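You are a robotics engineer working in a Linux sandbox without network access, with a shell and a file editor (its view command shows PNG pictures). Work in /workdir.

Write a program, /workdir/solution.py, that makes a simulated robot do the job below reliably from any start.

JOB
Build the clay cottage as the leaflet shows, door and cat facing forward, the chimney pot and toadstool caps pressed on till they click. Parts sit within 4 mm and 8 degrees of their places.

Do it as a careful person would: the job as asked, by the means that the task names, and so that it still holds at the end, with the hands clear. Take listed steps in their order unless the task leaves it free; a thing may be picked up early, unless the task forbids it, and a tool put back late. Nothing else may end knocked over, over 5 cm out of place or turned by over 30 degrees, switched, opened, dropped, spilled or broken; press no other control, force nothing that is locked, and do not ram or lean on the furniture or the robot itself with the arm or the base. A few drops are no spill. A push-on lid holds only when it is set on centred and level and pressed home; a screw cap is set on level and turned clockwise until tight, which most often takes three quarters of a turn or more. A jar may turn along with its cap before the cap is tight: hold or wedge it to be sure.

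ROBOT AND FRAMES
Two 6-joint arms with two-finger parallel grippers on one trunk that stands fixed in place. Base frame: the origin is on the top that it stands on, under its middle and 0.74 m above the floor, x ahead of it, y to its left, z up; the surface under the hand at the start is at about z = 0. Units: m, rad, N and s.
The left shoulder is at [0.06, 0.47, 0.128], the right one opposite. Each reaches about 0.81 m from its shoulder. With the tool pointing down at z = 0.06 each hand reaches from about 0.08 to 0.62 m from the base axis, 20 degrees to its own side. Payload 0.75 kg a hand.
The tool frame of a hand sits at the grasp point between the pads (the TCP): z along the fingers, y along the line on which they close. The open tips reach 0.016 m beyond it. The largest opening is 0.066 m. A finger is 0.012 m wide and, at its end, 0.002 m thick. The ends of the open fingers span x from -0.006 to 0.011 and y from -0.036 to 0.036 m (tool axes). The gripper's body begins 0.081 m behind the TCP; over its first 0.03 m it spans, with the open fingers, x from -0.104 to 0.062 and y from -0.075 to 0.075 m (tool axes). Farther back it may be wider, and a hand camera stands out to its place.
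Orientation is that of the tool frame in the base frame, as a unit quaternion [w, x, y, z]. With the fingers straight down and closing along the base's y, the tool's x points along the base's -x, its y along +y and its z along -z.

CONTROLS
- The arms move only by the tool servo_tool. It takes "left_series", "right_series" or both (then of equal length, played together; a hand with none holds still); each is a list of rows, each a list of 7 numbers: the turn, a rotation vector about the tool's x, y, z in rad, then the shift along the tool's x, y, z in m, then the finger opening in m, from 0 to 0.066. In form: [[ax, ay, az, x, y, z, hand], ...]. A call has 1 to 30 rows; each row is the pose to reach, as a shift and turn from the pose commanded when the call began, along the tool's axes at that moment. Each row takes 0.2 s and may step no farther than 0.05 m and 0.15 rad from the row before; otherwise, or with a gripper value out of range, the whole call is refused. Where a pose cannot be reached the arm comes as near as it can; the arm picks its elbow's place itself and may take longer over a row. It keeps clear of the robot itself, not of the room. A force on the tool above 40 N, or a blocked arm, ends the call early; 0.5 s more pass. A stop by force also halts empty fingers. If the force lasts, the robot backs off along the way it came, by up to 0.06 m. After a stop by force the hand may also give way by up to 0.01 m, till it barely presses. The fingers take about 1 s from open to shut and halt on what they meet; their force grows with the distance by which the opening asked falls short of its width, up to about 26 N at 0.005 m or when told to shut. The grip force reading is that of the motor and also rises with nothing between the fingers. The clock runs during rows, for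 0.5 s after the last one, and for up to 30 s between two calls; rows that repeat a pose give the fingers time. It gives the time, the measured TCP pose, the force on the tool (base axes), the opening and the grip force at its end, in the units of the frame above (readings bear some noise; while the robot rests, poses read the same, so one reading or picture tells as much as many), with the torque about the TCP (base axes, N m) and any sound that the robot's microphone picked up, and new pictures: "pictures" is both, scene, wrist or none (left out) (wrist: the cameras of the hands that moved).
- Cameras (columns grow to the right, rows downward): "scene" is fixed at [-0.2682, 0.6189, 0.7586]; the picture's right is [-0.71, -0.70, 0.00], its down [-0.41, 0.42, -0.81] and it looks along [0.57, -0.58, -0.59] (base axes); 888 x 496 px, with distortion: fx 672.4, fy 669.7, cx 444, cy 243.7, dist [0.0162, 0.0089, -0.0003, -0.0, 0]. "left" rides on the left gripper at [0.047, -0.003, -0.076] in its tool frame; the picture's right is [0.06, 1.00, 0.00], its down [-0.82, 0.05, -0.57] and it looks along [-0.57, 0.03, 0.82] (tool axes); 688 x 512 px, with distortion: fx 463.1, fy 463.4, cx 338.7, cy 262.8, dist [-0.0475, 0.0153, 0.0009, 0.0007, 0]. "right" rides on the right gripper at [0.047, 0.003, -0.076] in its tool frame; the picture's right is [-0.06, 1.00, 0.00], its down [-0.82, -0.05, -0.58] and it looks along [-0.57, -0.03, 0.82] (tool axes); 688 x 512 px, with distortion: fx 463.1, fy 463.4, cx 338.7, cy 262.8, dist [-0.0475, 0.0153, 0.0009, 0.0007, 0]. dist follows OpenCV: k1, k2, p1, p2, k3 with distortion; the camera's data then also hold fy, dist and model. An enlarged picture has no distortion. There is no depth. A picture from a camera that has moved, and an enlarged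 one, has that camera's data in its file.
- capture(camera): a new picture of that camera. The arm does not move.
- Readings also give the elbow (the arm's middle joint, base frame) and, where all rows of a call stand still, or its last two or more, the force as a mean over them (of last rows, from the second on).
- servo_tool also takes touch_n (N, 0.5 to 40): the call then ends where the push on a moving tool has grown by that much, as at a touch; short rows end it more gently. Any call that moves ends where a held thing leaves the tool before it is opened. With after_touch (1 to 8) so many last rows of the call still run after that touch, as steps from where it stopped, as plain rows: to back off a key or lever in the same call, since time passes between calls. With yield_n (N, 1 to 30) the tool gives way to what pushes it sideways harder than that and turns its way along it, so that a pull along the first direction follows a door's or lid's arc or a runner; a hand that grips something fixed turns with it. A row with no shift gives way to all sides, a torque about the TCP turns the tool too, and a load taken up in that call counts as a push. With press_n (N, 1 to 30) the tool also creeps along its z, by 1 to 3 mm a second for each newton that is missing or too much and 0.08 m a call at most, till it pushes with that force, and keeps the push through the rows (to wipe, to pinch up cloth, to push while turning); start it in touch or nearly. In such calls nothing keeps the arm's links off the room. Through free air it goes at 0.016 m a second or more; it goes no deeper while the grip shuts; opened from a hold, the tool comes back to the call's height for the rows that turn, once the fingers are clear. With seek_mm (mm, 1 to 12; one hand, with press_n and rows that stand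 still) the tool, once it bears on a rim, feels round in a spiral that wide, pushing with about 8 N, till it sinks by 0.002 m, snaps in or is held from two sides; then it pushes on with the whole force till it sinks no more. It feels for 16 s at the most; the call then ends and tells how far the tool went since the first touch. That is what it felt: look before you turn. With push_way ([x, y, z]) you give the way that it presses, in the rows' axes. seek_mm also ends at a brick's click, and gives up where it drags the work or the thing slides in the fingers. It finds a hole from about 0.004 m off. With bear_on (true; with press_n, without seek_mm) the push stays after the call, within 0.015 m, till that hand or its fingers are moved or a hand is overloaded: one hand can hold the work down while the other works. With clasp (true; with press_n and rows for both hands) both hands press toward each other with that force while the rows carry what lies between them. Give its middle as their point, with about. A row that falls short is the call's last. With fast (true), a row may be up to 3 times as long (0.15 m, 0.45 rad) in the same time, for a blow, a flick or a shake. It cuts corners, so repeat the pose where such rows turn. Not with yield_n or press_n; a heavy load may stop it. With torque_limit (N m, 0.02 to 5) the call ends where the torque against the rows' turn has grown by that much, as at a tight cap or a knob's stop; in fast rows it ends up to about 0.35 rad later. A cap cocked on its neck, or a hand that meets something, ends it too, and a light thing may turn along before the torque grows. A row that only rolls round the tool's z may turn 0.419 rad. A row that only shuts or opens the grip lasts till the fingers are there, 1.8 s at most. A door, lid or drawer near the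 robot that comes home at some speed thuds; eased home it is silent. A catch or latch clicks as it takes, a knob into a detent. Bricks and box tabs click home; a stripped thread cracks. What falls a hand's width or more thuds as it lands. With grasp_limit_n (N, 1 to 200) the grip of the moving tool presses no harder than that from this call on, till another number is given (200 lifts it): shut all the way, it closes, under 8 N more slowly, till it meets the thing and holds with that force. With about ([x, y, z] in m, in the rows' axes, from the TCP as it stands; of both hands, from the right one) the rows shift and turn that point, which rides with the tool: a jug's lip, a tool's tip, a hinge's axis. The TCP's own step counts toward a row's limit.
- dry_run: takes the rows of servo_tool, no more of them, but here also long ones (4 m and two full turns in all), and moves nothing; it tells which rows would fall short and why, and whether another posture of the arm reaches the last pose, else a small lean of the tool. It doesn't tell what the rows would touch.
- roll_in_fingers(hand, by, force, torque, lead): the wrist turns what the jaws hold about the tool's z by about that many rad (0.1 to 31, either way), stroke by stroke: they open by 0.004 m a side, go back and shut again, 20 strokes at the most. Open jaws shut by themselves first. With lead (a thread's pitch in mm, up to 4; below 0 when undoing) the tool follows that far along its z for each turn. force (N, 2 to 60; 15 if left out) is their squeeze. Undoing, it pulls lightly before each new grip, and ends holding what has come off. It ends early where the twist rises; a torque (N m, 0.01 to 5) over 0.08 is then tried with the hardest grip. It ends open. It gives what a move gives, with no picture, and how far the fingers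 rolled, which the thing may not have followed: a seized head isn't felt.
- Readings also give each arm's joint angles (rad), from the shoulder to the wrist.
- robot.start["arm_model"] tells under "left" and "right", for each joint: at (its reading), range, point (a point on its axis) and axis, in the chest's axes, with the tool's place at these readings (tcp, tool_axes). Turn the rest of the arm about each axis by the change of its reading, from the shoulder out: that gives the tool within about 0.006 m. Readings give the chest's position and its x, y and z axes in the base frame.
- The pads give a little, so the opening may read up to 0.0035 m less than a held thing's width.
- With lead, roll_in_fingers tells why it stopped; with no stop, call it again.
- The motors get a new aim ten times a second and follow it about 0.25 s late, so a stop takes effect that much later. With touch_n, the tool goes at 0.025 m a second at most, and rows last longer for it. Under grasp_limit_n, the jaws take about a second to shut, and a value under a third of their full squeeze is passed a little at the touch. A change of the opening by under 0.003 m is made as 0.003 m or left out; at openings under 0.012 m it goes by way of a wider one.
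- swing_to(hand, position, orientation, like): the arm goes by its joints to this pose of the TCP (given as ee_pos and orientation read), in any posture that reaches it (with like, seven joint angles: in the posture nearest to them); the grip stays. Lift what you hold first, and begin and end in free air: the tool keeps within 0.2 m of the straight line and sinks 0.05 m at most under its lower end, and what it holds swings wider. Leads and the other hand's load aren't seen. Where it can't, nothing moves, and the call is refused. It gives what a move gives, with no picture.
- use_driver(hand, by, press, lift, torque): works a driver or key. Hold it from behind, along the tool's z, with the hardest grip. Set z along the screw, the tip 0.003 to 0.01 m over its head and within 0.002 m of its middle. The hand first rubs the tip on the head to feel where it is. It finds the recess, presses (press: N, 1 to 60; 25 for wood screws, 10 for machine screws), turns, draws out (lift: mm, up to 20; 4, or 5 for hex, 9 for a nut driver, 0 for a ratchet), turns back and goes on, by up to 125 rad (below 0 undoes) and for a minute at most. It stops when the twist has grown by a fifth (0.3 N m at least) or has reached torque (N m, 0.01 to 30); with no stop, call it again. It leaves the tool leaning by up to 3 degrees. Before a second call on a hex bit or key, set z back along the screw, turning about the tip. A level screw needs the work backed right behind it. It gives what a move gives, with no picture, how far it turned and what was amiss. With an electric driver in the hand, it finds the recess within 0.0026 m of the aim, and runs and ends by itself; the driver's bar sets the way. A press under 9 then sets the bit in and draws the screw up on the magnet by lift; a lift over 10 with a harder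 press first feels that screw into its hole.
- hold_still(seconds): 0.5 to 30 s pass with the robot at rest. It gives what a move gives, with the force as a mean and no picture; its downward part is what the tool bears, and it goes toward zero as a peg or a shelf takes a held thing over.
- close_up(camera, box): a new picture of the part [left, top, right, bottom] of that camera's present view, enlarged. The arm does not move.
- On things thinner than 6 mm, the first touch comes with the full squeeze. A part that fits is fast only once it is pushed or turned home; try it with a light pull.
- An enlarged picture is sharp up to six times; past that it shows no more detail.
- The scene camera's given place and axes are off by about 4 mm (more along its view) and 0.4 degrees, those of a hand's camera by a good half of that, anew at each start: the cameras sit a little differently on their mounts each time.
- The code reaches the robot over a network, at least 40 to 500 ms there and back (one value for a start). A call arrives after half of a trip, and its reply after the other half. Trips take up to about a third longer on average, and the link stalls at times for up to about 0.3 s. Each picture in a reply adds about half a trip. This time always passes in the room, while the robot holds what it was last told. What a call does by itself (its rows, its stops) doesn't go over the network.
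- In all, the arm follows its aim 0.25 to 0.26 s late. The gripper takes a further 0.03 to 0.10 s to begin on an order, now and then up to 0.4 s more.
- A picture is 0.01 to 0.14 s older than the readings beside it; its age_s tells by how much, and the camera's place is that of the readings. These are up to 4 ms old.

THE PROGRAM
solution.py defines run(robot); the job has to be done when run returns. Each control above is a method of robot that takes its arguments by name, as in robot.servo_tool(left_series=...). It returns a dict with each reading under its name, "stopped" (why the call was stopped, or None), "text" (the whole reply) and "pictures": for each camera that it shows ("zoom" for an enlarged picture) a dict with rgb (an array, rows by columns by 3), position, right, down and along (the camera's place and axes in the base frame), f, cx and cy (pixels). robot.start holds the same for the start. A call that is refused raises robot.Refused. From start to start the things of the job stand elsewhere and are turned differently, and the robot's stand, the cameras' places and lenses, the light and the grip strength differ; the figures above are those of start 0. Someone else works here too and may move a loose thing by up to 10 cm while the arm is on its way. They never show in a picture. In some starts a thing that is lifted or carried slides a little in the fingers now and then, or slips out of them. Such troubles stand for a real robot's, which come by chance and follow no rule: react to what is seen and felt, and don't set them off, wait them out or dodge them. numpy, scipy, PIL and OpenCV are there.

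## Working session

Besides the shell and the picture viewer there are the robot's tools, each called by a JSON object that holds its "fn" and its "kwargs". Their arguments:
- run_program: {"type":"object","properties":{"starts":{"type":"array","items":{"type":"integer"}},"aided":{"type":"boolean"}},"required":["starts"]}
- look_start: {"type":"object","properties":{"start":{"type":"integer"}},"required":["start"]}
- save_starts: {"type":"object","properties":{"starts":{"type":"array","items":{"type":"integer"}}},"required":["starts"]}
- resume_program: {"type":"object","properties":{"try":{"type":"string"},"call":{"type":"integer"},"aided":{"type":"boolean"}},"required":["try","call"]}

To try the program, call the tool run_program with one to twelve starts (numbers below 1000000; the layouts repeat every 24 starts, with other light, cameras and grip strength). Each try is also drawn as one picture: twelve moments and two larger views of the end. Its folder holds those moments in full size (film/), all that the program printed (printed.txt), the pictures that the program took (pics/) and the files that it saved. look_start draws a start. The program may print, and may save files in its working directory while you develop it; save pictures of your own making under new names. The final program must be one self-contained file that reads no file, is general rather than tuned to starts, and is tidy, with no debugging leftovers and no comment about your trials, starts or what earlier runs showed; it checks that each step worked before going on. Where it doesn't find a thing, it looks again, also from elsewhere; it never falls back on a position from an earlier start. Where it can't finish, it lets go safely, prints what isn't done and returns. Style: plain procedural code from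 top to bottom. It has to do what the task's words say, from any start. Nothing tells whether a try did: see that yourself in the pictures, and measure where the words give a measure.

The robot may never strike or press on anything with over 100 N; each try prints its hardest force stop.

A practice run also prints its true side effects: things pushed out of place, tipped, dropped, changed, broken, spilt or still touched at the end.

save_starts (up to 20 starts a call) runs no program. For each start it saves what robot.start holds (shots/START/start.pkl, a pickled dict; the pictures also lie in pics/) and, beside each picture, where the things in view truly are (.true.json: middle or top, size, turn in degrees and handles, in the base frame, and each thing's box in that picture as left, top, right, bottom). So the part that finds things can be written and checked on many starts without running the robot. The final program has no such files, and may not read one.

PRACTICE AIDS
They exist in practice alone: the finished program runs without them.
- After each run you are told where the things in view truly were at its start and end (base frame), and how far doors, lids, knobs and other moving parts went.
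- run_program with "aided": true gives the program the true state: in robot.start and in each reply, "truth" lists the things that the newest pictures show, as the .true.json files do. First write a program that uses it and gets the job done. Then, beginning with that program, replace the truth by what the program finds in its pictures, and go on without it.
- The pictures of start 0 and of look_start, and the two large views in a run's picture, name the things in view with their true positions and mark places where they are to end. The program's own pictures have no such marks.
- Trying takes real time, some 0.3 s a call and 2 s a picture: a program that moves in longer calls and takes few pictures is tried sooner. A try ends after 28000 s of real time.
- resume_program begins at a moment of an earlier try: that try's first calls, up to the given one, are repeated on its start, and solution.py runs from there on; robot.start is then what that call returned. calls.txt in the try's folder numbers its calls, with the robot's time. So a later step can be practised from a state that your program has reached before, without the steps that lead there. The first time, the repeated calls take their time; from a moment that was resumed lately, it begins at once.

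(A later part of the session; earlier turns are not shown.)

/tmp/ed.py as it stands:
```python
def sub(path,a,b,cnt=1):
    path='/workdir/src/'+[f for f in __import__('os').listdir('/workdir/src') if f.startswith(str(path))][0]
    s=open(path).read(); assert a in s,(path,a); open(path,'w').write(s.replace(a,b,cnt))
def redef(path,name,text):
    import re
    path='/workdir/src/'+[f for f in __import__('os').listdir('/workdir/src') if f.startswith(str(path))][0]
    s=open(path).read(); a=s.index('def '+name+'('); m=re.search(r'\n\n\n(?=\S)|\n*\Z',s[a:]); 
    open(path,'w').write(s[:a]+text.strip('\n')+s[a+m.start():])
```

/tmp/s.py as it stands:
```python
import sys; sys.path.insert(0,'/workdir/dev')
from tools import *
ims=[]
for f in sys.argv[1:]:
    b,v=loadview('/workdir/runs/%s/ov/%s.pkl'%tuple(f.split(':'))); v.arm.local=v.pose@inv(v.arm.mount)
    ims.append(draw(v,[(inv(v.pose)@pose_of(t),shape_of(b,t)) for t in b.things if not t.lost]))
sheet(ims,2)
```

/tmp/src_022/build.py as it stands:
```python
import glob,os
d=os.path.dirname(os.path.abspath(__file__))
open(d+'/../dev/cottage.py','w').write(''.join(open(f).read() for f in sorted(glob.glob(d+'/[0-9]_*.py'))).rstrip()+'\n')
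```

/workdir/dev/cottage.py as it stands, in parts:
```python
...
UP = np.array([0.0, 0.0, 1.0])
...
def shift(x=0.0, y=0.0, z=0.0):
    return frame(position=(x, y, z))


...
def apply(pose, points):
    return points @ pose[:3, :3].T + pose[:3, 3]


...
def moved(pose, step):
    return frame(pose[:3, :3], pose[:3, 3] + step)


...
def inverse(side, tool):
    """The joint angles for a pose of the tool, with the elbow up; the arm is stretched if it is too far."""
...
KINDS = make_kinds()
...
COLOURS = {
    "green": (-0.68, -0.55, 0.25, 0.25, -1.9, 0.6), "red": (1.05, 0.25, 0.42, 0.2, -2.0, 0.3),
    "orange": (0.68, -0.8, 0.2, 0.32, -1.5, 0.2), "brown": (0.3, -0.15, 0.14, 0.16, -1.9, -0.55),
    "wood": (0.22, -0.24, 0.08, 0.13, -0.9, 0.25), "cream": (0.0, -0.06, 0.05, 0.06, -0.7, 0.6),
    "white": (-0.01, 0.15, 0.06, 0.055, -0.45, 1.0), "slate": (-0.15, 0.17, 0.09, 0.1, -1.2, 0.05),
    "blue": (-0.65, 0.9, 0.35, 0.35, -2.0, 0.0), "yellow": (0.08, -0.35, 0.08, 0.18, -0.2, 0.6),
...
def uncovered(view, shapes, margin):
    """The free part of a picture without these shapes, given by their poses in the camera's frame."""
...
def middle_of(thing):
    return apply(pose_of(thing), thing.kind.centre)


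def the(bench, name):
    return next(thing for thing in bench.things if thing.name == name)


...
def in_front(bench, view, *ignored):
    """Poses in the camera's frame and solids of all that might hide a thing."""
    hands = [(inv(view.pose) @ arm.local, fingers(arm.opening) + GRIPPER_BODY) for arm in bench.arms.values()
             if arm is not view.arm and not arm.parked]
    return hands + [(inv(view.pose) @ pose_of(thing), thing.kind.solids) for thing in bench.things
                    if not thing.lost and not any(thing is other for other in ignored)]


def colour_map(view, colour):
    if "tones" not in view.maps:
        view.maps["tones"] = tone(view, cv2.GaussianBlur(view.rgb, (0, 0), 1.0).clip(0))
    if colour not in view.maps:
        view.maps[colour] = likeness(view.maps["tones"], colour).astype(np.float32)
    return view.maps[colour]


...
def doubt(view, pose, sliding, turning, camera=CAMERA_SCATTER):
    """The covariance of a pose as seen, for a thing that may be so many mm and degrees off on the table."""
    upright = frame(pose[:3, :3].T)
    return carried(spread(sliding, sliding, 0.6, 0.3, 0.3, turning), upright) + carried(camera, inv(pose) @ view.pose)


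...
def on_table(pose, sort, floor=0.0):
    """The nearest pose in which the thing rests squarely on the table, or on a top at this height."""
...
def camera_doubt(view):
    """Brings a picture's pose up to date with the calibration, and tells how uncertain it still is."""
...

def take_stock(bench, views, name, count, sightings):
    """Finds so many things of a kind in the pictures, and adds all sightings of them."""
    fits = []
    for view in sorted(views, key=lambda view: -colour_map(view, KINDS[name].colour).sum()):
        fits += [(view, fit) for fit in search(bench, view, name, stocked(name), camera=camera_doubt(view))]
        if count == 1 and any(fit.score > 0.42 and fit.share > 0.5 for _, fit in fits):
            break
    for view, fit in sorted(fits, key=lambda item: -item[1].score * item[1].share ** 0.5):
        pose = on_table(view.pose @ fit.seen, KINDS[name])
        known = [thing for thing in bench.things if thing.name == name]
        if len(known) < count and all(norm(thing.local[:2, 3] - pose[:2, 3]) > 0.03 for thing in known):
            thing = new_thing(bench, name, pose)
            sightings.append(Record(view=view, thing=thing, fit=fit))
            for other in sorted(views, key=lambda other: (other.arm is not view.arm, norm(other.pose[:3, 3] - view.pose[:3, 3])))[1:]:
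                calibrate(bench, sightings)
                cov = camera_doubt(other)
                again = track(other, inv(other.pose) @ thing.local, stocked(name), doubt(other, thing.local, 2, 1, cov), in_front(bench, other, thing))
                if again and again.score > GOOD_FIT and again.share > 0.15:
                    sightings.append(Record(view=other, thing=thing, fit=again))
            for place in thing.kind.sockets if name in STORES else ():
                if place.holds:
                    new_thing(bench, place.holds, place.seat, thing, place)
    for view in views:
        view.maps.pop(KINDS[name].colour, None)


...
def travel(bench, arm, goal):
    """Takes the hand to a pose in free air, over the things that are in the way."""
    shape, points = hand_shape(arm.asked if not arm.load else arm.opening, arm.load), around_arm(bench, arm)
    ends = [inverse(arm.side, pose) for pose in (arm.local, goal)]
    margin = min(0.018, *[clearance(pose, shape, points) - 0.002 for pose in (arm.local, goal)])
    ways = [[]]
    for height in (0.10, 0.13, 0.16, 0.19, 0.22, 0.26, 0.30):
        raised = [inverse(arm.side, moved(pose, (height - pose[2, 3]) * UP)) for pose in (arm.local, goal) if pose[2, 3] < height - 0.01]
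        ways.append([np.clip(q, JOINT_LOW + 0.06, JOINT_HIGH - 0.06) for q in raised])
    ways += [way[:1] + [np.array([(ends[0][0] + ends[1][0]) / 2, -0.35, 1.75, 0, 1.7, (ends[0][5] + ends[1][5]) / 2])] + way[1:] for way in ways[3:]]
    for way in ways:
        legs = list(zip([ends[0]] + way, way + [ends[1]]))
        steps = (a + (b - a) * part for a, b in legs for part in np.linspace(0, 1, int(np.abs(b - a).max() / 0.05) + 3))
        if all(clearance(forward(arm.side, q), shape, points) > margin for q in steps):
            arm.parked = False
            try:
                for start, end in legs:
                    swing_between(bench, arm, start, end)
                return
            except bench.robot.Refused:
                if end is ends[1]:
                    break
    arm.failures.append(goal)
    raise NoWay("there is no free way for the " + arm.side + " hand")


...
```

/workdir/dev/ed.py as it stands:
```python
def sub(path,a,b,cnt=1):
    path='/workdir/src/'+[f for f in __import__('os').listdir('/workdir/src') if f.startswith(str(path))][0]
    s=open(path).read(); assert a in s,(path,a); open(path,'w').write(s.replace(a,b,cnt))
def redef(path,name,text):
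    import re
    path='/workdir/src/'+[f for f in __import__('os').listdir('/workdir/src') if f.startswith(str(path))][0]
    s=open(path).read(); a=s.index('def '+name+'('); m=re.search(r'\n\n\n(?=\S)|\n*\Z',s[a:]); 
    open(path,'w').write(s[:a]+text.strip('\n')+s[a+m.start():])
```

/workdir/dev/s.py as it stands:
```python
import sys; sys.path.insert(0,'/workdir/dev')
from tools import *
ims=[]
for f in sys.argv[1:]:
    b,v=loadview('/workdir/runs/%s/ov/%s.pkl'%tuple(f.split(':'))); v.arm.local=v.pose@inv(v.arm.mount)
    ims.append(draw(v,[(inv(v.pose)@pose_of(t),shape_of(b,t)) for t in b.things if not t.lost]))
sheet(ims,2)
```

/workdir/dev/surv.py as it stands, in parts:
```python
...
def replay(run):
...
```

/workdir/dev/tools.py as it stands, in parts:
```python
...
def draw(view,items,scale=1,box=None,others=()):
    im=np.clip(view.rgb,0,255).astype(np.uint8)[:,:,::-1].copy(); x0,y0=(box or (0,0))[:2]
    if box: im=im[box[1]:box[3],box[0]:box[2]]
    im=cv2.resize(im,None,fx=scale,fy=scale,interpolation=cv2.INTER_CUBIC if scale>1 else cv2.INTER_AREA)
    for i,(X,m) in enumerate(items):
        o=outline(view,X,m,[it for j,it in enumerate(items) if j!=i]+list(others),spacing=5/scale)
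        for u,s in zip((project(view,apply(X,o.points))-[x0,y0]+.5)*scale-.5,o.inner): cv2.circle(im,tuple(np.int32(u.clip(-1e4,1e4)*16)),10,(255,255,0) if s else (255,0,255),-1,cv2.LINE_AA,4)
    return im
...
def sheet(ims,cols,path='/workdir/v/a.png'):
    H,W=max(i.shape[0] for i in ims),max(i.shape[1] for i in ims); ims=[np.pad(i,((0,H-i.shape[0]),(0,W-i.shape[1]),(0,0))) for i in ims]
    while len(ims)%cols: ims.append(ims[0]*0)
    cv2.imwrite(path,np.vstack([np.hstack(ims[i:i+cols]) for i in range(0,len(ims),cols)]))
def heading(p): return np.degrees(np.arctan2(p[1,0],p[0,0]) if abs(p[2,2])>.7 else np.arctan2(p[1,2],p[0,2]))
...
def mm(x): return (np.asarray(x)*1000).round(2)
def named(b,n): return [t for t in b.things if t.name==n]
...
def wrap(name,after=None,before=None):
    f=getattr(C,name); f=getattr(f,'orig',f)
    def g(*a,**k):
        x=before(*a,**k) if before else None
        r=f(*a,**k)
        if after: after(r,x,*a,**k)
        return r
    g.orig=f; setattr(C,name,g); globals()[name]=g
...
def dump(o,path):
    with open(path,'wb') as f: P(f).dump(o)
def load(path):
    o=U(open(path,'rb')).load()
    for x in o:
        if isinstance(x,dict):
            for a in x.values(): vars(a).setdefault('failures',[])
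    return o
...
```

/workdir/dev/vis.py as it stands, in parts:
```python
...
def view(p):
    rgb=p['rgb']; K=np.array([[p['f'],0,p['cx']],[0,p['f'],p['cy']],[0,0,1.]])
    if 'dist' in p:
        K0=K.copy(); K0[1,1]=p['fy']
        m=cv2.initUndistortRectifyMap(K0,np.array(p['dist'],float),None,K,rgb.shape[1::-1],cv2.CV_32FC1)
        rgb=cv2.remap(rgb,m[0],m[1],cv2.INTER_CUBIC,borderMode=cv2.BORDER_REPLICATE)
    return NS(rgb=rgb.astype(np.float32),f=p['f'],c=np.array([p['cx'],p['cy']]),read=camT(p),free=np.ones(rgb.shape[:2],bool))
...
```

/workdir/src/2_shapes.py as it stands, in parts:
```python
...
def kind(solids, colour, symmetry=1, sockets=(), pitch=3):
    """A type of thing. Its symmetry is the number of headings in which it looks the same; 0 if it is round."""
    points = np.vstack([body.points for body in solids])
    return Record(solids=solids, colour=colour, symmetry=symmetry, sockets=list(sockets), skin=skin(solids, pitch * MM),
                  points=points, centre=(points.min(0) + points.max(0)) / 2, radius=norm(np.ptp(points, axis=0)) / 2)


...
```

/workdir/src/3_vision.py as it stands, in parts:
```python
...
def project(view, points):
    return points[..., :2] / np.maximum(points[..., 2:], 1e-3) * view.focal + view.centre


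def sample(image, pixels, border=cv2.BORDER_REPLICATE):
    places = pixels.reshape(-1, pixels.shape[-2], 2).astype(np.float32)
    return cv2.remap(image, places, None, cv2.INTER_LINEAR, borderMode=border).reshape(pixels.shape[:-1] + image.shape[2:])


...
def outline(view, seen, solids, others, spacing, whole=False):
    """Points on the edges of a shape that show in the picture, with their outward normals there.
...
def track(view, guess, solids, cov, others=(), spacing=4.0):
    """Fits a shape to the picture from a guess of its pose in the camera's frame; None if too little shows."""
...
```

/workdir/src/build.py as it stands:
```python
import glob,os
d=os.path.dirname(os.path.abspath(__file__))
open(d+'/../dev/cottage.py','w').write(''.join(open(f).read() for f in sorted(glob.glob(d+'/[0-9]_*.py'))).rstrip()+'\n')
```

```bash
cd /workdir; cat dev/surv.py; ls runs/034_start70/pics | head -40 | tr '\n' ' '; ls runs/034_start70/ov | sort -n | head -20 | tr '\n' ' '; ls -d runs/0{29,31,33,34}_* | wc -l
```

```text
"""Replays the survey of recorded runs: python3 dev/surv.py RUN_startS ..."""
import os; os.environ['OMP_NUM_THREADS']=os.environ['OPENBLAS_NUM_THREADS']='1'
import sys; sys.path.insert(0,'/workdir/dev')
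from tools import *
cv2.setNumThreads(1)
def pic(path):
    p=json.load(open(path[:-4]+'.json')); p['rgb']=cv2.imread(path)[:,:,::-1].copy(); return p
class Replay:
    Refused=KeyError
    def __init__(s,run):
        s.d='/workdir/runs/'+run; s.calls=pickle.load(open(s.d+'/calls.pkl','rb')); s.k=0
        s.pics=sorted(glob.glob(s.d+'/pics/*.png'),key=lambda f:int(os.path.basename(f).split('_')[0]))[3:]
        s.start=dict(pickle.load(open('/workdir/shots/%d/start.pkl'%(int(run.split('start')[1])%24),'rb')))
        s.start['pictures']={k:pic(s.d+'/pics/000_%s.png'%k) for k in('left','right','scene')}
        st=s.start
        for side in ('left','right'):   # the readings at the start, from the picture's pose and the first mount
            pass
    def __getattr__(s,n):
        def g(**k):
            name,_,r=s.calls[s.k]; s.k+=1
            if name!=n or s.k>30: raise Trouble('replay ends')
            r=dict(r)
            if k.get('pictures'): f=s.pics.pop(0); r['pictures']={f.split('_')[-1][:-4]:pic(f)}
            return r
        return g
def replay(run):
    R=Replay(run); arms,_=load(sorted(glob.glob(R.d+'/st/*.pkl'),key=lambda f:int(os.path.basename(f)[:-4]))[0])
    b=Record(robot=R,arms={s:new_arm(s,R.start) for s in SHOULDER},things=[],clicks=0)
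    for s,a in b.arms.items():
        ref=pickle.load(open('/workdir/shots/0/start.pkl','rb')); a.mount=new_arm(s,ref).mount
    note(b,R.start)
    try: C.survey(b)
    except Trouble as e: print(e)
    return b
if __name__=='__main__':
    for run in sys.argv[1:]:
        t0=time.time(); b=replay(run)
        print(run,'%.0fs'%(time.time()-t0),[(t.name,mm(middle_of(t))[:2].round().tolist(),round(heading(t.local))) for t in b.things if t.holder is None],flush=True)
000_left.json 000_left.png 000_right.json 000_right.png 000_scene.json 000_scene.png 002_left.json 002_left.png 004_left.json 004_left.png 007_left.json 007_left.png 009_left.json 009_left.png 011_left.json 011_left.png 015_right.json 015_right.png 018_right.json 018_right.png 020_right.json 020_right.png 022_right.json 022_right.png 025_right.json 025_right.png 027_right.json 027_right.png 030_right.json 030_right.png 032_right.json 032_right.png 034_right.json 034_right.png 039_right.json 039_right.png 048_right.json 048_right.png 051_right.json 051_right.png 29.pkl 32.pkl 40.pkl 42.pkl 45.pkl 56.pkl 58.pkl 66.pkl 70.pkl 75.pkl 86.pkl 88.pkl 96.pkl 98.pkl 101.pkl 112.pkl 114.pkl 122.pkl 126.pkl 129.pkl 30
```

```bash
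cd /workdir; cat > dev/keep.py <<'E'
"""keep.py RUN_start ... : replays surveys and keeps their views in /tmp/sv/RUN.pkl"""
from surv import *
os.makedirs('/tmp/sv',exist_ok=True)
V=[]
wrap('snap',lambda r,x,*a:V.append(r))
for run in sys.argv[1:]:
    V.clear(); t0=time.time(); b=replay(run)
    for v in V: camera_doubt(v)
    dump(([Record(**{**vars(v),'maps':{},'rgb':v.rgb.clip(0,255).astype(np.uint8),'free':v.free.astype(np.uint8)}) for v in V],b.arms,b.things),'/tmp/sv/%s.pkl'%run)
    print(run,'%.0fs'%(time.time()-t0),[(mm(middle_of(t))[:2].round().tolist(),round(heading(t.local))) for t in named(b,'leaflet')],flush=True)
E
cd dev; (python3 keep.py 034_start70 033_start61 034_start68 > /tmp/k1.txt 2>&1 &) ; python3 keep.py 029_start22 029_start13 034_start69; cat /tmp/k1.txt; cat > /tmp/t.py <<'E'
import sys; sys.path.insert(0,'/workdir/dev')
from tools import *
V,arms,things=load('/tmp/sv/029_start22.pkl'); b=Record(arms=arms,things=things); L=the(b,'leaflet')
ims=[]
for v in V:
    v.rgb=v.rgb.astype(np.float32); v.free=v.free.astype(np.float32)
    o=outline(v,inv(v.pose)@L.local,L.kind.solids,[],5)
    if len(o.points)>20: ims.append(draw(v,[(inv(v.pose)@L.local,L.kind.solids)],.66))
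sheet(ims,3)
E
python3 /tmp/t.py
```

```text
029_start22 28s [([553.0, -58.0], 0)]
029_start13 28s [([589.0, -174.0], 1)]
034_start69 27s [([603.0, -228.0], -3)]
034_start70 27s [([553.0, -134.0], 0)]
033_start61 28s [([587.0, -83.0], 1)]
```

View /workdir/v/a.png

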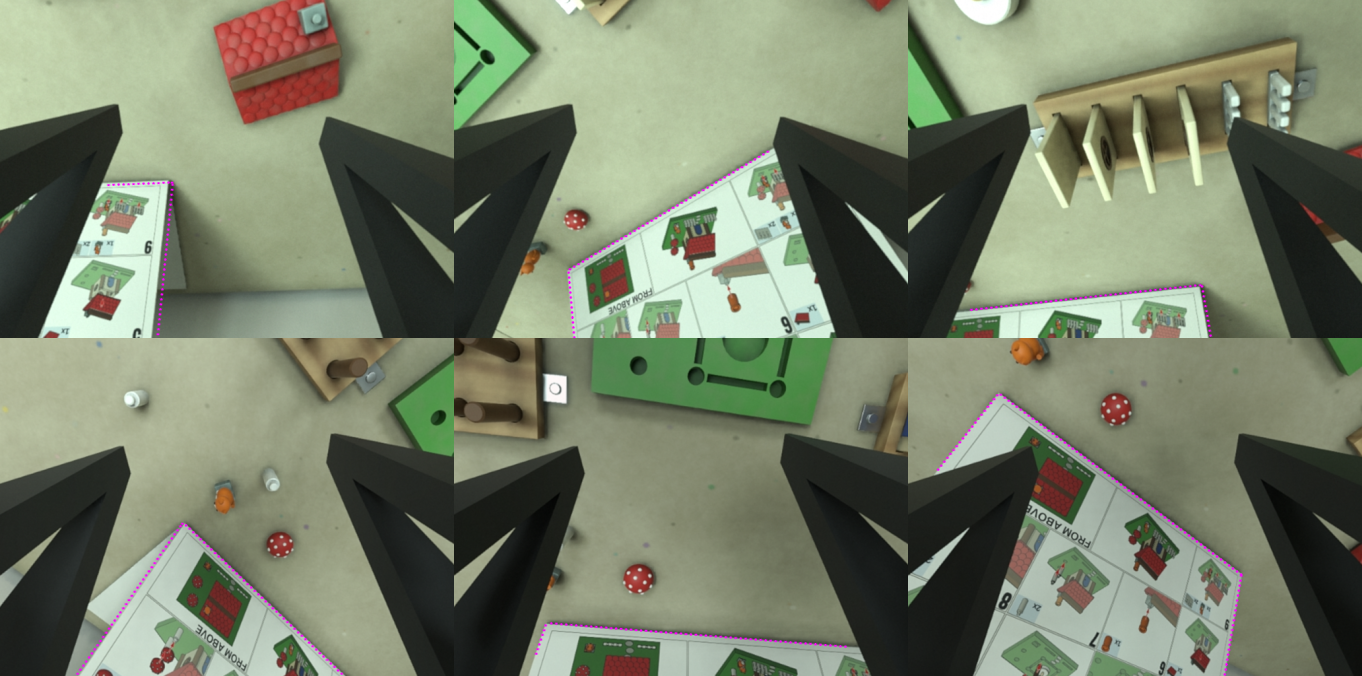

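```bash
cd /workdir; python3 - <<'E'
import sys; sys.path.insert(0,'dev')
from ed import *
redef(5,'slide','''
def contrast(view, free, solids, pose, steps, pitch):
    """For each step of a shape from a pose, how far its colours lie inside its outline and not outside; and its outline's size."""
    seen = inv(view.pose) @ pose
    scale = view.focal / max(apply(seen, solids[0].centre)[2], 0.05)
    line = outline(view, seen, solids, [], max(5.0, solids[0].radius * scale / 12), whole=True)
    offsets, worth = (steps @ view.pose[:3, :3]).astype(np.float32), np.zeros(len(steps))
    for colour in set(line.colours) & set(COLOURS) - {"cream"}:
        k = (line.colours == colour) & ~line.inner
        if k.any():
            image = np.dstack([colour_map(view, colour), free])
            inside, outside = [sample(image, project(view, offsets[:, None] + apply(seen, points).astype(np.float32)), cv2.BORDER_CONSTANT)
                               for points in (line.points[k] + side * max(2.0, 0.8 * pitch * scale) * line.outward[k] for side in (-1, 1))]
            worth += np.sum((inside[..., 0] - outside[..., 0] - 0.15) * inside[..., 1] * outside[..., 1], 1)
    return worth, max(len(line.points), 1)


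def slide(view, free, solids, pose, reach, pitch):
    """Slides a shape over the table to where it stands out best in the picture."""
    steps = np.array([(x, y, 0) for x, y in product(np.arange(-reach, reach + pitch / 2, pitch), repeat=2)])
    worth, size = contrast(view, free, solids, pose, steps, pitch)
    return worth.max() / size, moved(pose, steps[worth.argmax()])
''')
E
python3 src/build.py; cat > /tmp/t.py <<'E'
import sys; sys.path.insert(0,'/workdir/dev')
from tools import *
for f in sorted(glob.glob('/tmp/sv/*.pkl')):
    V,arms,things=load(f); b=Record(arms=arms,things=[t for t in things if t.name in('lawn','rack','stand','roof','leaflet') or t.holder]); L=the(b,'leaflet')
    for v in V: v.rgb=v.rgb.astype(np.float32); v.free=v.free.astype(np.float32)
    for d0 in (0,.08):
        pose=L.local@shift(y=d0); ys=np.arange(-.2,.2,.003); steps=np.outer(ys,pose[:3,1]); t0=time.time()
        W=np.array([contrast(v,uncovered(v,in_front(b,v,L),3),L.kind.solids,pose,steps,.003)[0] for v in V]); w=W.sum(0)
        k=w.argmax(); far=abs(ys-ys[k])>.02
        print(f[8:-4],'best %.3f'%(ys[k]+d0),'w %.1f'%w[k],'next %.1f at %.3f'%(w[far].max(),ys[far][w[far].argmax()]+d0),'median %.1f'%np.median(w),'%.1fs'%(time.time()-t0))
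E
python3 /tmp/t.py; grep -n "lower\|SEEK\|^  put\|^  pick\|SIDE\|TROUBLE\|examine" runs/034_start69/log.txt | cut -c1-150 | sed -n 14,100p | cut -d: -f2- | tr '\n' '|' | sed 's/  */ /g' | cut -c1-5000
```

```text
029_start13 best 0.088 w 47.8 next 31.2 at 0.067 median 21.8 0.5s
029_start13 best 0.087 w 47.6 next 32.1 at 0.120 median 22.6 0.0s
029_start22 best -0.002 w 52.6 next 36.6 at -0.023 median 25.7 0.4s
029_start22 best -0.003 w 50.1 next 36.7 at -0.024 median 25.8 0.0s
033_start61 best -0.002 w 47.5 next 31.8 at -0.023 median 22.5 0.4s
033_start61 best -0.003 w 46.6 next 31.5 at 0.018 median 22.0 0.0s
034_start68 best 0.001 w 57.0 next 40.8 at -0.020 median 29.1 0.3s
034_start68 best 0.003 w 58.8 next 40.8 at 0.027 median 29.7 0.0s
034_start69 best 0.001 w 42.9 next 27.9 at -0.074 median 21.8 0.4s
034_start69 best 0.000 w 43.0 next 28.2 at 0.024 median 21.1 0.0s
034_start70 best 0.076 w 50.7 next 38.4 at 0.049 median 27.4 0.3s
034_start70 best 0.075 w 52.0 next 37.2 at 0.099 median 28.5 0.0s
 lower True| pick log #152 t=274| put log #162 t=291| lower True| pick log #180 t=316| put log #190 t=333| lower True| pick door #208 t=359| TROUBLE #218 the door may have slid in the fingers| examine #219| SIDE door True [ 1.3 1.2 -12.7] [ 0.7 -0.5 -0.2] [0.32, 0.57, 0.41, 0.41, 0.41]| put door #224 t=385| lower True| pick wall #246 t=418| put wall #256 t=434| lower True| pick wall #274 t=461| put wall #285 t=479| lower True| pick wall #306 t=510| put wall #317 t=527| lower True| pick wall #335 t=554| put wall #346 t=572| TROUBLE #348 the wall may have slid in the fingers| examine #349| SIDE wall True [ 0.2 0.1 -5.1] [-0.1 -0.8 0.1] [0.47, 0.75, 0.75, 0.75, 0.75]| put wall #354 t=585| lower True| pick wall #373 t=614| put wall #384 t=631| lower True| pick roof #409 t=670| put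 roof #421 t=689| lower True| pick roof #440 t=719| put roof #450 t=732| lower True| pick pot #472 t=763| put pot #482 t=780| lower True| pick stem #515 t=836| put stem #525 t=857| lower True| pick stem #543 t=884| put stem #559 t=913| lower True| pick cap #577 t=941| put cap #589 t=962| lower True| pick cap #621 t=1017| put cap #637 t=1045| lower True| pick cat #674 t=1107| put cat #684 t=1137| SEEK [-5.36 5.42 -4.88] []| lower False| examine #706| SIDE cat True [-9.1 -0.8 -3.4] [-1. 12.4 0.5] [0.0, 0.61, 0.6, 0.59, 0.56]| put cat #711 t=1199| SEEK [ 2.51 4.69 -1.88] []| lower False| examine #736| SIDE cat True [-3.9 -0.6 0.6] [-0.3 5.2 0.5] [0.32, 0.56, 0.56, 0.55, 0.55]| put cat #741 t=1266| SEEK [-2.22 -1.29 -4.75] []| lower False| examine #762| SIDE cat True [-6.8 -0.3 1. ] [-1.5 11.4 0.4] [0.0, 0.6, 0.6, 0.61, 0.6]| put cat #767 t=1328| SEEK [ 4.8 4.15 -1.56] []| lower False| examine #789| SIDE cat True [-0. 0. 0.] [0. 0. 0.] [0.62, 0.62, 0.64, 0.63, 0.63]| put cat #794 t=1391| lower True| pick cat #807 t=1413| put cat #821 t=1435| SEEK [ 8.42 -5.99 -1.26] []| lower False| examine #840| SIDE cat True [-0. 0. 0.] [ 0. 0. -0.] [0.48, 0.56, 0.57, 0.53, 0.55]| put cat #845 t=1484| SEEK [ 8.17 -5.47 -0.54] []| lower False| examine #865| SIDE cat True [ 0.3 1.7 -1.6] [1.9 0.6 0.3] [0.37, 0.6, 0.62, 0.62, 0.6]|
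```

```bash
cd /workdir; python3 - <<'E'
import sys; sys.path.insert(0,'dev')
from ed import *
sub(5,'''def take_stock(''','''def slid_along(bench, views, view, fit):
    """The leaflet is too long for one picture: moves its fit along its length to where all the pictures show its ends."""
    pose, solids = view.pose @ fit.seen, KINDS["leaflet"].solids
    steps = np.outer(np.arange(-0.2, 0.2, 0.003), pose[:3, 1])
    worth = sum(contrast(other, uncovered(other, in_front(bench, other), 3), solids, pose, steps, 0.003)[0] for other in views)
    pose = moved(pose, steps[worth.argmax()])
    return track(view, inv(view.pose) @ pose, solids, doubt(view, pose, 2, 1), in_front(bench, view)) or fit


def take_stock(''')
sub(5,'''        pose = on_table(view.pose @ fit.seen, KINDS[name])
        known = [thing for thing in bench.things if thing.name == name]
''','''        known = [thing for thing in bench.things if thing.name == name]
        fit = slid_along(bench, views, view, fit) if name == "leaflet" and not known else fit
        pose = on_table(view.pose @ fit.seen, KINDS[name])
''')
sub(6,'''    for height in (0.10, 0.13, 0.16, 0.19, 0.22, 0.26, 0.30):
        raised = [inverse(arm.side, moved(pose, (height - pose[2, 3]) * UP)) for pose in (arm.local, goal) if pose[2, 3] < height - 0.01]
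''','''    for back, height in product((0, 0.06), (0.10, 0.13, 0.16, 0.19, 0.22, 0.26, 0.30)):
        drawn_back = [pose @ shift(z=-back) for pose in (arm.local, goal)]
        raised = [inverse(arm.side, moved(pose, (height - pose[2, 3]) * UP)) for pose in drawn_back if pose[2, 3] < height - 0.01]
''')
E
python3 src/build.py; (cd dev; python3 surv.py 034_start70 029_start13 033_start61 034_start64| sed 's/\[(.*leaflet/leaflet/' | cut -c1-130); awk '/pick cat #674/,/examine #789/' runs/034_start69/log.txt | cut -c1-150 | head -90; grep -B1 "pick cat\|put cat" runs/034_start69/log.txt | grep plan
```

```text
034_start70 24s leaflet', [553.0, -58.0], 0), ('cap', [409.0, -172.0], -3), ('cap', [129.0, -267.0], -4), ('cat', [413.0, -268.0],
029_start13 25s leaflet', [587.0, -83.0], 1), ('cap', [153.0, -334.0], -4), ('cap', [197.0, -468.0], 11), ('cat', [289.0, -519.0],
033_start61 26s leaflet', [587.0, -83.0], 1), ('cap', [153.0, -334.0], -6), ('cap', [197.0, -468.0], 9), ('cat', [290.0, -519.0], 
replay ends
034_start64 19s leaflet', [605.0, -191.0], -1), ('cap', [387.0, -531.0], 1), ('cap', [190.0, -313.0], -3), ('cat', [443.0, -165.0]
  pick cat #674 t=1107
   snap #676 right
    obs cat s0.40 n146 sh0.51 [0.7 0.2 0.1] [ 0.3  0.1 -0.2] 
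      glide #678 free by [ -0.8  -2.7 -10.1] miss [1.2 0.7 0. ] F [0.4, 0.1, 2.9] 
      glide #679 free by [ -3.4  -5.7 -15.1] miss [ 0.2 -0.1  0.1] F [-1.4, 0.4, 2.9] 
      glide #680 free by [ -1.8  -3.6 -11.4] miss [0.7 0.2 0.4] F [0.8, -0.9, 2.6] 
      glide #682 TOUCH by [0. 0. 8.] miss [ 0.2  0.5 -0.3] F [0.9, 0.5, -3.8] 
      glide #683 free by [ 0.  0. 25.] miss [ 0.1 -1.3 -0.7] F [1.2, -0.1, -4.2] 
   snap #684 right
    load cat True w17.5 | 0.22 [-0.3  0.2 -0.5] [-0.7 -0.2  0.1] | 0.29 [-0.6  0.2 -3.5] [-0.4  0.5  0.1]
  put cat #684 t=1137
   snap #688 right
    load cat True w17.5 | 0.22 [-0.3  0.3 -0.5] [-0.8 -0.2  0.1] | 0.31 [-0.6  0.2 -3.8] [-0.4  0.5  0. ]
    obs lawn s0.57 n191 sh0.15 [ 0.2  0.  -0.4] [0.3 0.1 0.2] 
      glide #689 free by [-0.2 -0.4 -6. ] miss [0.5 0.5 0.8] F [-1.1, -5.1, 0.0] 
      glide #690 free by [ -0.5  -0.5 -26.5] miss [-1.3  0.1  0.4] F [0.4, 1.5, 2.3] 
   snap #691 right
    load cat True w17.5 | 0.24 [-0.2  0.4 -0.5] [-0.7 -0.4  0.1] | 0.29 [-0.3  0.2 -3.7] [-0.4  0.   0.1]
    obs lawn s0.57 n162 sh0.10 [0.3 0.1 0. ] [-0.1 -0.  -0.2] 
      glide #692 free by [ 1.5 -0.  -5.5] miss [-1.5 -0.8 -0.7] F [-1.8, -2.8, 1.4] 
      glide #693 free by [ 1.5  0.8 -2.8] miss [-0.7  0.9  0.6] F [0.0, -1.4, 1.4] 
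      glide #694 free by [ 0.7 -0.9  8.4] miss [-0.1  0.8 -1.1] F [0.6, 1.7, -4.7] 
      glide #695 free by [ 0.1 -0.8 -4.4] miss [ 0.1 -0.1 -0.2] F [0.0, 1.4, 1.5] 
      glide #696 free by [-0.1  0.1 -3.3] miss [-0.  -0.5  0.1] F [0.4, 1.4, 3.2] 
      glide #697 TOUCH by [ 0.   0.5 -5.6] miss [ 0.1 -0.1  4.1] F [-0.1, 0.2, 9.3] 
      glide #698 TOUCH by [-0.5  0.5 10.4] miss [ 0.7 -0.6 -1.7] F [0.5, 1.8, -3.7] 
      glide #699 free by [-0.7  0.6 -3.8] miss [ 0.5 -0.6 -0.4] F [0.9, 0.5, 2.1] 
      glide #700 free by [-0.5  0.6 -3.1] miss [ 0.3 -0.1  1.3] F [0.4, 0.8, 1.8] 
      glide #701 TOUCH by [-0.3  0.1 -6.8] miss [0.4 0.2 4.2] F [-0.2, 0.3, 11.0] 
      glide #702 TOUCH by [-0.  -0.7  2. ] miss [0.3 1.2 0.6] F [0.7, 1.1, -3.3] 
   SEEK [-5.36  5.42 -4.88] []
   lower False
      glide #705 TOUCH by [ 0.  0. 15.] miss [-0.  -0.7 -2. ] F [0.3, 1.7, -3.5] 
      glide #706 TOUCH by [ 4.8 -6.7 29.2] miss [ 0.2  0.4 -1.2] F [0.3, 1.7, -2.3] 
BRING ['cat'] #706
  examine #706
   snap #709 right
   snap #710 left
    SIDE cat True [-9.1 -0.8 -3.4] [-1.  12.4  0.5] [0.0, 0.61, 0.6, 0.59, 0.56]
 plan cat right cost 1.3 grip 8.0 to lawn [ 68. -50.   5.] cpu 0.0
  put cat #711 t=1199
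   snap #713 right
    load cat True w16.2 | 0.21 [-0.  -0.3  0. ] [-0.3 -0.1  0.2] | 0.21 [-0.  -0.3  0.4] [-0.3 -0.2  0.1]
    obs lawn s0.63 n182 sh0.10 [-0.3 -0.1 -0. ] [ 0.2 -0.1  0. ] 
      glide #714 free by [-0.7 -0.1 -6. ] miss [-0.  -0.2  1. ] F [0.0, 0.7, 2.1] 
      glide #715 free by [  0.    0.2 -24.1] miss [-0.1 -0.3  0.9] F [0.0, 0.6, 2.1] 
   snap #716 right
    load cat True w16.2 | 0.23 [-0.  -0.3  0. ] [-0.3 -0.2  0.2] | 0.25 [-0.1 -0.3  0.9] [-0.3 -0.6  0.1]
    obs lawn s0.62 n151 sh0.06 [-0.3 -0.2 -0.7] [-0.1  0.2 -0. ] 
      glide #717 free by [ 0.4  0.3 -7. ] miss [ 0.3  0.1 -0. ] F [0.2, 0.9, 2.1] 
      glide #718 free by [-0.3 -0.1 -3.5] miss [ 0.3 -0.7 -0.2] F [-0.3, -1.0, 1.9] 
      glide #719 TOUCH by [-0.3  0.7 -5.3] miss [0.  0.1 2.5] F [-1.0, -1.7, 8.1] 
      glide #720 TOUCH by [-0.  -0.1 -5. ] miss [0.  0.1 4.9] F [-0.8, -2.1, 13.1] 
      glide #721 TOUCH by [-0.2 -0.7 12.1] miss [-0.  -0.4 -1.1] F [0.7, 2.0, -4.5] 
      glide #722 free by [ 0.   0.4 -4.4] miss [-0.2  0.3 -0.3] F [-0.4, 0.0, 2.4] 
      glide #723 free by [ 0.2 -0.3 -3.2] miss [-0.7 -0.4 -1.1] F [-0.3, -1.8, 1.7] 
      glide #724 free by [ 0.7  0.4 10.1] miss [ 0.   0.2 -0.8] F [0.7, 0.7, -2.7] 
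      glide #725 free by [-0.  -0.2 -4.7] miss [-0.2  0.4  0.8] F [-0.1, 1.0, 2.4] 
      glide #726 free by [ 0.2 -0.4 -4.3] miss [-0.7  0.6  0.7] F [0.4, 0.3, 2.4] 
      glide #727 free by [ 0.7 -0.6  8.3] miss [-0.6 -0.4 -1.6] F [1.1, 1.5, -3.4] 
      glide #728 free by [ 0.6  0.4 -3.9] miss [ 0.3 -0.7  0.4] F [-0.6, 1.0, 2.0] 
      glide #729 free by [-0.3  0.7 -3.9] miss [0.7 0.  0.5] F [1.3, -0.4, 2.3] 
      glide #730 TOUCH by [-0.7 -0.  -6. ] miss [0.9 0.9 2.5] F [1.0, 2.8, 11.3] 
      glide #731 TOUCH by [-0.9 -0.9 -5. ] miss [0.8 1.2 4.8] F [0.4, -0.3, 15.5] 
      glide #732 TOUCH by [-0.6 -0.6  3.2] miss [ 0.6  0.1 -0.3] F [1.0, 1.4, -3.6] 
   SEEK [ 2.51  4.69 -1.88] []
   lower False
      glide #735 TOUCH by [ 0.  0. 15.] miss [0.4 0.1 0.8] F [1.8, 5.3, -1.8] 
      glide #736 TOUCH by [-3.9 -5.3 25.4] miss [ 1.2 -0.7 -0.7] F [1.5, 1.8, -3.6] 
BRING ['cat'] #736
  examine #736
   snap #739 right
   snap #740 left
    SIDE cat True [-3.9 -0.6  0.6] [-0.3  5.2  0.5] [0.32, 0.56, 0.56, 0.55, 0.55]
 plan cat right cost 1.3 grip 3.0 to lawn [ 68. -50.   5.] cpu 0.0
  put cat #741 t=1266
   snap #743 right
    load cat True w15.8 | 0.17 [ 0.1 -0.1 -0. ] [-0.2 -0.2  0.1] | 0.19 [ 0.9 -0.2 -0.1] [-0.2 -2.1  0. ]
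    obs lawn s0.64 n164 sh0.08 [-0.1 -0.   0.8] [-0.  -0.2  0.1] 
      glide #744 free by [-0.6  0.  -6. ] miss [0.7 0.3 0.9] F [0.6, -0.2, 2.5] 
      glide #745 free by [ -0.7  -0.3 -25.1] miss [ 0.  -0.4  0.6] F [0.1, 0.0, 1.1] 
   snap #746 right
    load cat True w15.8 | 0.20 [ 0.1 -0.2  0. ] [-0.1 -0.1  0.1] | 0.21 [ 0.9 -0.2 -0.3] [-0.2 -1.9  0. ]
    obs lawn s0.61 n133 sh0.04 [ 0.3 -0.1 -0.8] [ 0.2  0.2 -0. ] 
      glide #747 free by [ 0.   0.9 -7.2] miss [ 0.3 -0.2 -0.4] F [-1.8, -5.7, -0.2] 
      glide #748 free by [-0.3  0.2 -3.1] miss [-0.7  0.3  0.8] F [-0.6, -0.7, 2.4] 
      glide #749 TOUCH by [ 0.7 -0.3 -6.3] miss [-0.5  0.5  2.7] F [-0.1, -0.4, 13.8] 
      glide #750 TOUCH by [ 0.5 -0.5 -5.2] miss [-0.3  1.   5.1] F [-0.9, -0.1, 16.2] 
      glide #751 TOUCH by [ 0.5 -1.6 11.9] miss [-0.7 -0.2 -0.5] F [-0.8, 0.6, -3.6] 
      glide #752 free by [ 0.7  0.2 -5. ] miss [-1.4 -1.4 -2.1] F [-1.6, -4.2, 0.6] 
 plan cat right cost 13.5 grip 20.0 to lawn [ 68. -50.   5.] cpu 16.2
 plan cat right cost 1.3 grip 8.0 to lawn [ 68. -50.   5.] cpu 0.0
 plan cat right cost 1.3 grip 3.0 to lawn [ 68. -50.   5.] cpu 0.0
 plan cat right cost 7.4 grip 10.0 to lawn [ 68. -50.   5.] cpu 0.0
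 plan cat right cost 1.0 grip 10.0 to None [114.31  -0.12   0.  ] cpu 3.0
 plan cat right cost 4.6 grip 20.0 to lawn [ 68. -50.   5.] cpu 1.2
 plan cat right cost 2.4 grip 20.0 to lawn [ 68. -50.   5.] cpu 0.0
 plan cat right cost 2.2 grip 18.0 to lawn [ 68. -50.   5.] cpu 0.0
 plan cat right cost 2.2 grip 18.0 to lawn [ 68. -50.   5.] cpu 0.0
 plan cat right cost 1.5 grip 18.0 to None [114.31  -0.12   0.  ] cpu 2.9
 plan cat right cost 4.6 grip 20.0 to lawn [ 68. -50.   5.] cpu 1.1
```

```bash
cd /workdir; awk '/pick cat #807/,/pick fence/' runs/034_start69/log.txt | grep -v "free by" | cut -c1-130 | sed 's/  */ /g; s/glide //; s/TOUCH by//' | head -120; python3 dev/s.py 034_start69:691 034_start69:716 034_start69:709 034_start69:710
```

```text
 pick cat #807 t=1413
 snap #809 right
 obs cat s0.38 n148 sh0.49 [ 0.8 0.3 -0.3] [ 0.2 -0. 3.2] 
 #819  [0. 0. 8.] miss [ 0.7 0.6 -0.1] F [-0.1, 3.5, -3.4] 
 snap #821 right
 load cat True w18.5 | 0.41 [0. 0.2 0.7] [0. 0.2 0.2] | 0.42 [0.1 0.1 1.3] [-0.2 0.2 0.2]
 put cat #821 t=1435
 snap #825 right
 load cat True w18.5 | 0.41 [ 0. -0. 0.6] [-0.2 0.2 0.2] | 0.44 [ 0. -0.2 1.4] [-0.6 0.2 0.2]
 obs lawn s0.54 n227 sh0.20 [ 0.3 0.4 -0. ] [-0.1 0. -0. ] 
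 snap #828 right
 load cat True w18.2 | 0.24 [0.2 0.3 0.1] [0.3 0.5 0.1] | 0.27 [ 0.1 -2.3 5.7] [-5.2 0.3 0. ]
 obs lawn s0.50 n133 sh0.09 [ 0. -0.4 0.1] [-0.1 0.2 -0.1] 
 #831  [-0.7 -0.1 -5.4] miss [0.6 0.5 3.7] F [2.4, 1.7, 10.6] 
 #832  [-1.1 -0.9 10.8] miss [ 0.2 -0.1 -1.6] F [1.2, 0.6, -3.6] 
 #835  [ 0.4 -0.4 -6.1] miss [-0.5 0. 3.7] F [1.0, 1.1, 8.2] 
 #836  [1. 0.4 2. ] miss [-0.3 -0.4 -0.6] F [-3.0, -4.4, -1.3] 
 SEEK [ 8.42 -5.99 -1.26] []
 lower False
 #839  [ 0. 0. 15.] miss [ 0.3 -1.2 -1.3] F [1.5, 1.1, -4.3] 
 #840  [-8.7 7.1 25.5] miss [ 0.6 -1.7 -1.6] F [1.3, 1.1, -4.1] 
BRING ['cat'] #840
 examine #840
 snap #843 right
 snap #844 left
 SIDE cat True [-0. 0. 0.] [ 0. 0. -0.] [0.48, 0.56, 0.57, 0.53, 0.55]
 plan cat right cost 2.4 grip 20.0 to lawn [ 68. -50. 5.] cpu 0.0
 put cat #845 t=1484
 snap #847 right
 load cat True w18.2 | 0.21 [0.1 0.3 0.4] [0.4 0.6 0.1] | 0.23 [0.2 0.7 0.3] [1.2 0.5 0.1]
 obs lawn s0.49 n198 sh0.18 [-0.4 -0.1 -0. ] [ 0. -0.2 0.2] 
 snap #850 right
 load cat True w18.2 | 0.23 [0.1 0.2 0.4] [0.4 0.6 0.1] | 0.27 [ 0.2 -2.1 6. ] [-4.9 0.4 0. ]
 obs lawn s0.51 n130 sh0.09 [ 0.5 0.4 -0.2] [-0. 0.2 -0.2] 
 #856  [ 0.3 -0.7 -6.1] miss [-0.3 0.9 4.2] F [1.0, -0.7, 12.7] 
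 #857  [ 0.5 -1.5 10.3] miss [ 0.1 0.6 -0.9] F [1.4, 1.7, -4.3] 
 #860  [ 0.5 -0.1 -6.5] miss [-0.4 0.1 4.1] F [0.3, 0.6, 11.8] 
 #861  [0.2 0.5 2. ] miss [-0.2 -0.7 -1.4] F [-2.3, -3.2, -1.0] 
 SEEK [ 8.17 -5.47 -0.54] []
 lower False
 #864  [ 0. 0. 15.] miss [ 0.1 0.4 -0.9] F [0.2, 0.8, -3.3] 
 #865  [-7.7 5.2 25.8] miss [ 1.5 -0.5 -1. ] F [0.9, -0.4, -3.8] 
BRING ['cat'] #865
 examine #865
 snap #868 right
 snap #869 left
 SIDE cat True [ 0.3 1.7 -1.6] [1.9 0.6 0.3] [0.37, 0.6, 0.62, 0.62, 0.6]
 plan cat right cost 2.2 grip 18.0 to lawn [ 68. -50. 5.] cpu 0.0
 put cat #870 t=1537
 snap #872 right
 load cat True w18.2 | 0.27 [-0. -0.1 0. ] [-0.1 0. 0. ] | 0.27 [-0. -0.3 0.3] [-0.5 0. 0.1]
 obs lawn s0.53 n163 sh0.14 [-0.3 -0.2 -0.1] [ 0. -0.2 0.2] 
 snap #875 right
 load cat True w18.2 | 0.27 [-0.1 -0.1 0. ] [-0. 0. 0.] | 0.29 [-0.1 -0.3 0.5] [-0.4 -0. 0. ]
 obs lawn s0.51 n137 sh0.10 [ 0.3 -0.1 0.1] [-0. 0.2 -0.2] 
 #878  [ 0.3 0.3 -5.3] miss [-0.4 -0.4 3.4] F [-0.5, -1.8, 10.7] 
 #879  [ 0.8 0.9 11.1] miss [-0.5 -0.2 -1.5] F [0.6, 1.7, -4.5] 
 #885  [-0.1 0.4 -4.7] miss [ 0.1 -0.3 3.5] F [1.0, 0.4, 10.6] 
 #886  [-0.5 -0.1 2. ] miss [ 0.5 -0.2 -0.8] F [4.7, 8.0, -1.7] 
 SEEK [ 6.9 -6.42 -1.06] []
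 lower False
 #889  [ 0. 0. 15.] miss [-0.4 -0.4 -2. ] F [1.3, 1.0, -3.2] 
 #890  [-7.6 6. 27.1] miss [ 0.6 -0.3 -0.4] F [0.6, 0.9, -3.5] 
BRING ['cat'] #890
 examine #890
 snap #893 right
 snap #894 left
 SIDE cat True [0. 0. 0.] [ 0. -0. 0.] [0.54, 0.6, 0.6, 0.58, 0.6]
 plan cat right cost 2.2 grip 18.0 to lawn [ 68. -50. 5.] cpu 0.0
 put cat #895 t=1589
 snap #897 right
 load cat True w18.2 | 0.26 [-0.1 -0. 0.3] [0.4 0.1 0. ] | 0.28 [-0.1 0.3 0.4] [1. 0. 0.1]
 obs lawn s0.53 n225 sh0.20 [-0.3 0. 0.1] [ 0. -0.2 0.2] 
 snap #900 right
 load cat True w18.2 | 0.27 [-0.1 -0. 0.3] [0.4 0.1 0. ] | 0.28 [-0.1 -0. 0.7] [0.3 0.1 0. ]
 obs lawn s0.50 n201 sh0.14 [0.2 0.2 0.1] [-0. 0.2 -0. ] 
 #903  [-0.5 -0.2 -6.4] miss [0.4 1.1 3. ] F [3.0, 2.9, 11.5] 
 #904  [-0.6 -1.6 11.5] miss [ 0. -0.2 -1.2] F [1.4, 2.5, -3.3] 
 #910  [-0.1 -0.5 -5.9] miss [0.3 0.3 3.1] F [1.4, 0.6, 9.3] 
 #911  [-0.1 0.2 2.4] miss [ 0.5 0.1 -1.1] F [-1.2, -0.8, -2.3] 
 SEEK [ 9.25 -7.74 -0.95] []
 lower False
 #914  [ 0. 0. 15.] miss [ 0.9 0.1 -0.7] F [1.8, 2.5, -4.4] 
 #915  [-10.5 7.2 25.9] miss [ 0.8 -0.4 -0.3] F [1.2, 1.1, -3.9] 
BRING ['cat'] #915
 examine #915
 snap #918 right
 snap #919 left
 SIDE cat True [0. 0. 0.] [ 0. -0. 0.] [0.54, 0.57, 0.57, 0.57, 0.57]
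 plan cat right cost 1.5 grip 18.0 to None [114.31 -0.12 0. ] cpu 2.9
 put cat #920 t=1641
 snap #922 right
 load cat True w18.2 | 0.27 [-0.1 0.1 0.5] [0.9 0.2 0. ] | 0.26 [-0. 0.6 0.9] [1.8 0.1 0.1]
 snap #925 right
 load cat True w18.2 | 0.26 [-0.1 0.1 0.5] [0.8 0.2 0. ] | 0.27 [-0. 0.5 0.9] [1.6 0.1 0.1]
 #928  [ 0.8 0.6 -2. ] miss [-0.5 0.6 2. ] F [-1.4, -7.8, 4.1] 
 lower True
 #930  [ 4.5 0.6 14.3] miss [-1. 0.6 -1.1] F [-0.7, 1.8, -4.4] 
 #931  [10.5 1.3 33.4] miss [ 0.3 -0.1 -0.7] F [0.2, 1.4, -3.4] 
 snap #933 right
 obs cat s0.27 n147 sh0.50 [0.1 0.1 0.9] [0.2 0.1 0.8] 
 obs cat s0.38 n147 sh0.50 [-0.2 0.1 1.6] [ 0.1 -0.1 13.9] (7, 6)
BRING ['cat'] #933
 plan cat right cost 4.6 grip 20.0 to lawn [ 68. -50. 5.] cpu 1.1
 pick cat #933 t=1661
 snap #935 right
 obs cat s0.38 n145 sh0.48 [ 0.1 0. -0.1] [0.1 0. 0.6] 
 #943  [0. 0. 8.] miss [ 0.1 -0.8 -1.7] F [-0.1, 1.8, -3.5] 
 snap #945 right
 load cat True w18.5 | 0.43 [0. 0.1 0.8] [-0. 0.2 0. ] | 0.44 [0.1 0.1 1.7] [-0.3 0.2 0. ]
 put cat #945 t=1678
 snap #949 right
 load cat True w18.5 | 0.42 [ 0. -0.1 0.8] [-0.3 0.2 0.1] | 0.46 [ 0. -0.1 1.6] [-0.5 0.3 0.1]
 obs lawn s0.52 n147 sh0.13 [-0.3 -0.3 -0. ] [ 0. -0.1 -0. ] 
 snap #952 right
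 load cat True w18.5 | 0.42 [ 0. -0.2 0.7] [-0.4 0.2 0.1] | 0.43 [ 0. -0.2 1.4] [-0.7 0.2 0.1]
 obs lawn s0.52 n126 sh0.09 [ 0.3 0.1 -0.2] [-0. 0.1 -0.1] 
 #958  [-0.2 -0.8 -5.6] miss [-0.2 -0.3 1.2] F [1.0, 0.7, 2.6] 
 #959  [ 0.2 0.3 -3.7] miss [-0.4 -0.5 0.8] F [-1.3, -2.2, 1.7] 
 #960  [ 0.4 0.5 -3.3] miss [-0.3 -0.4 0.6] F [0.3, 0.3, 2.3] 
```

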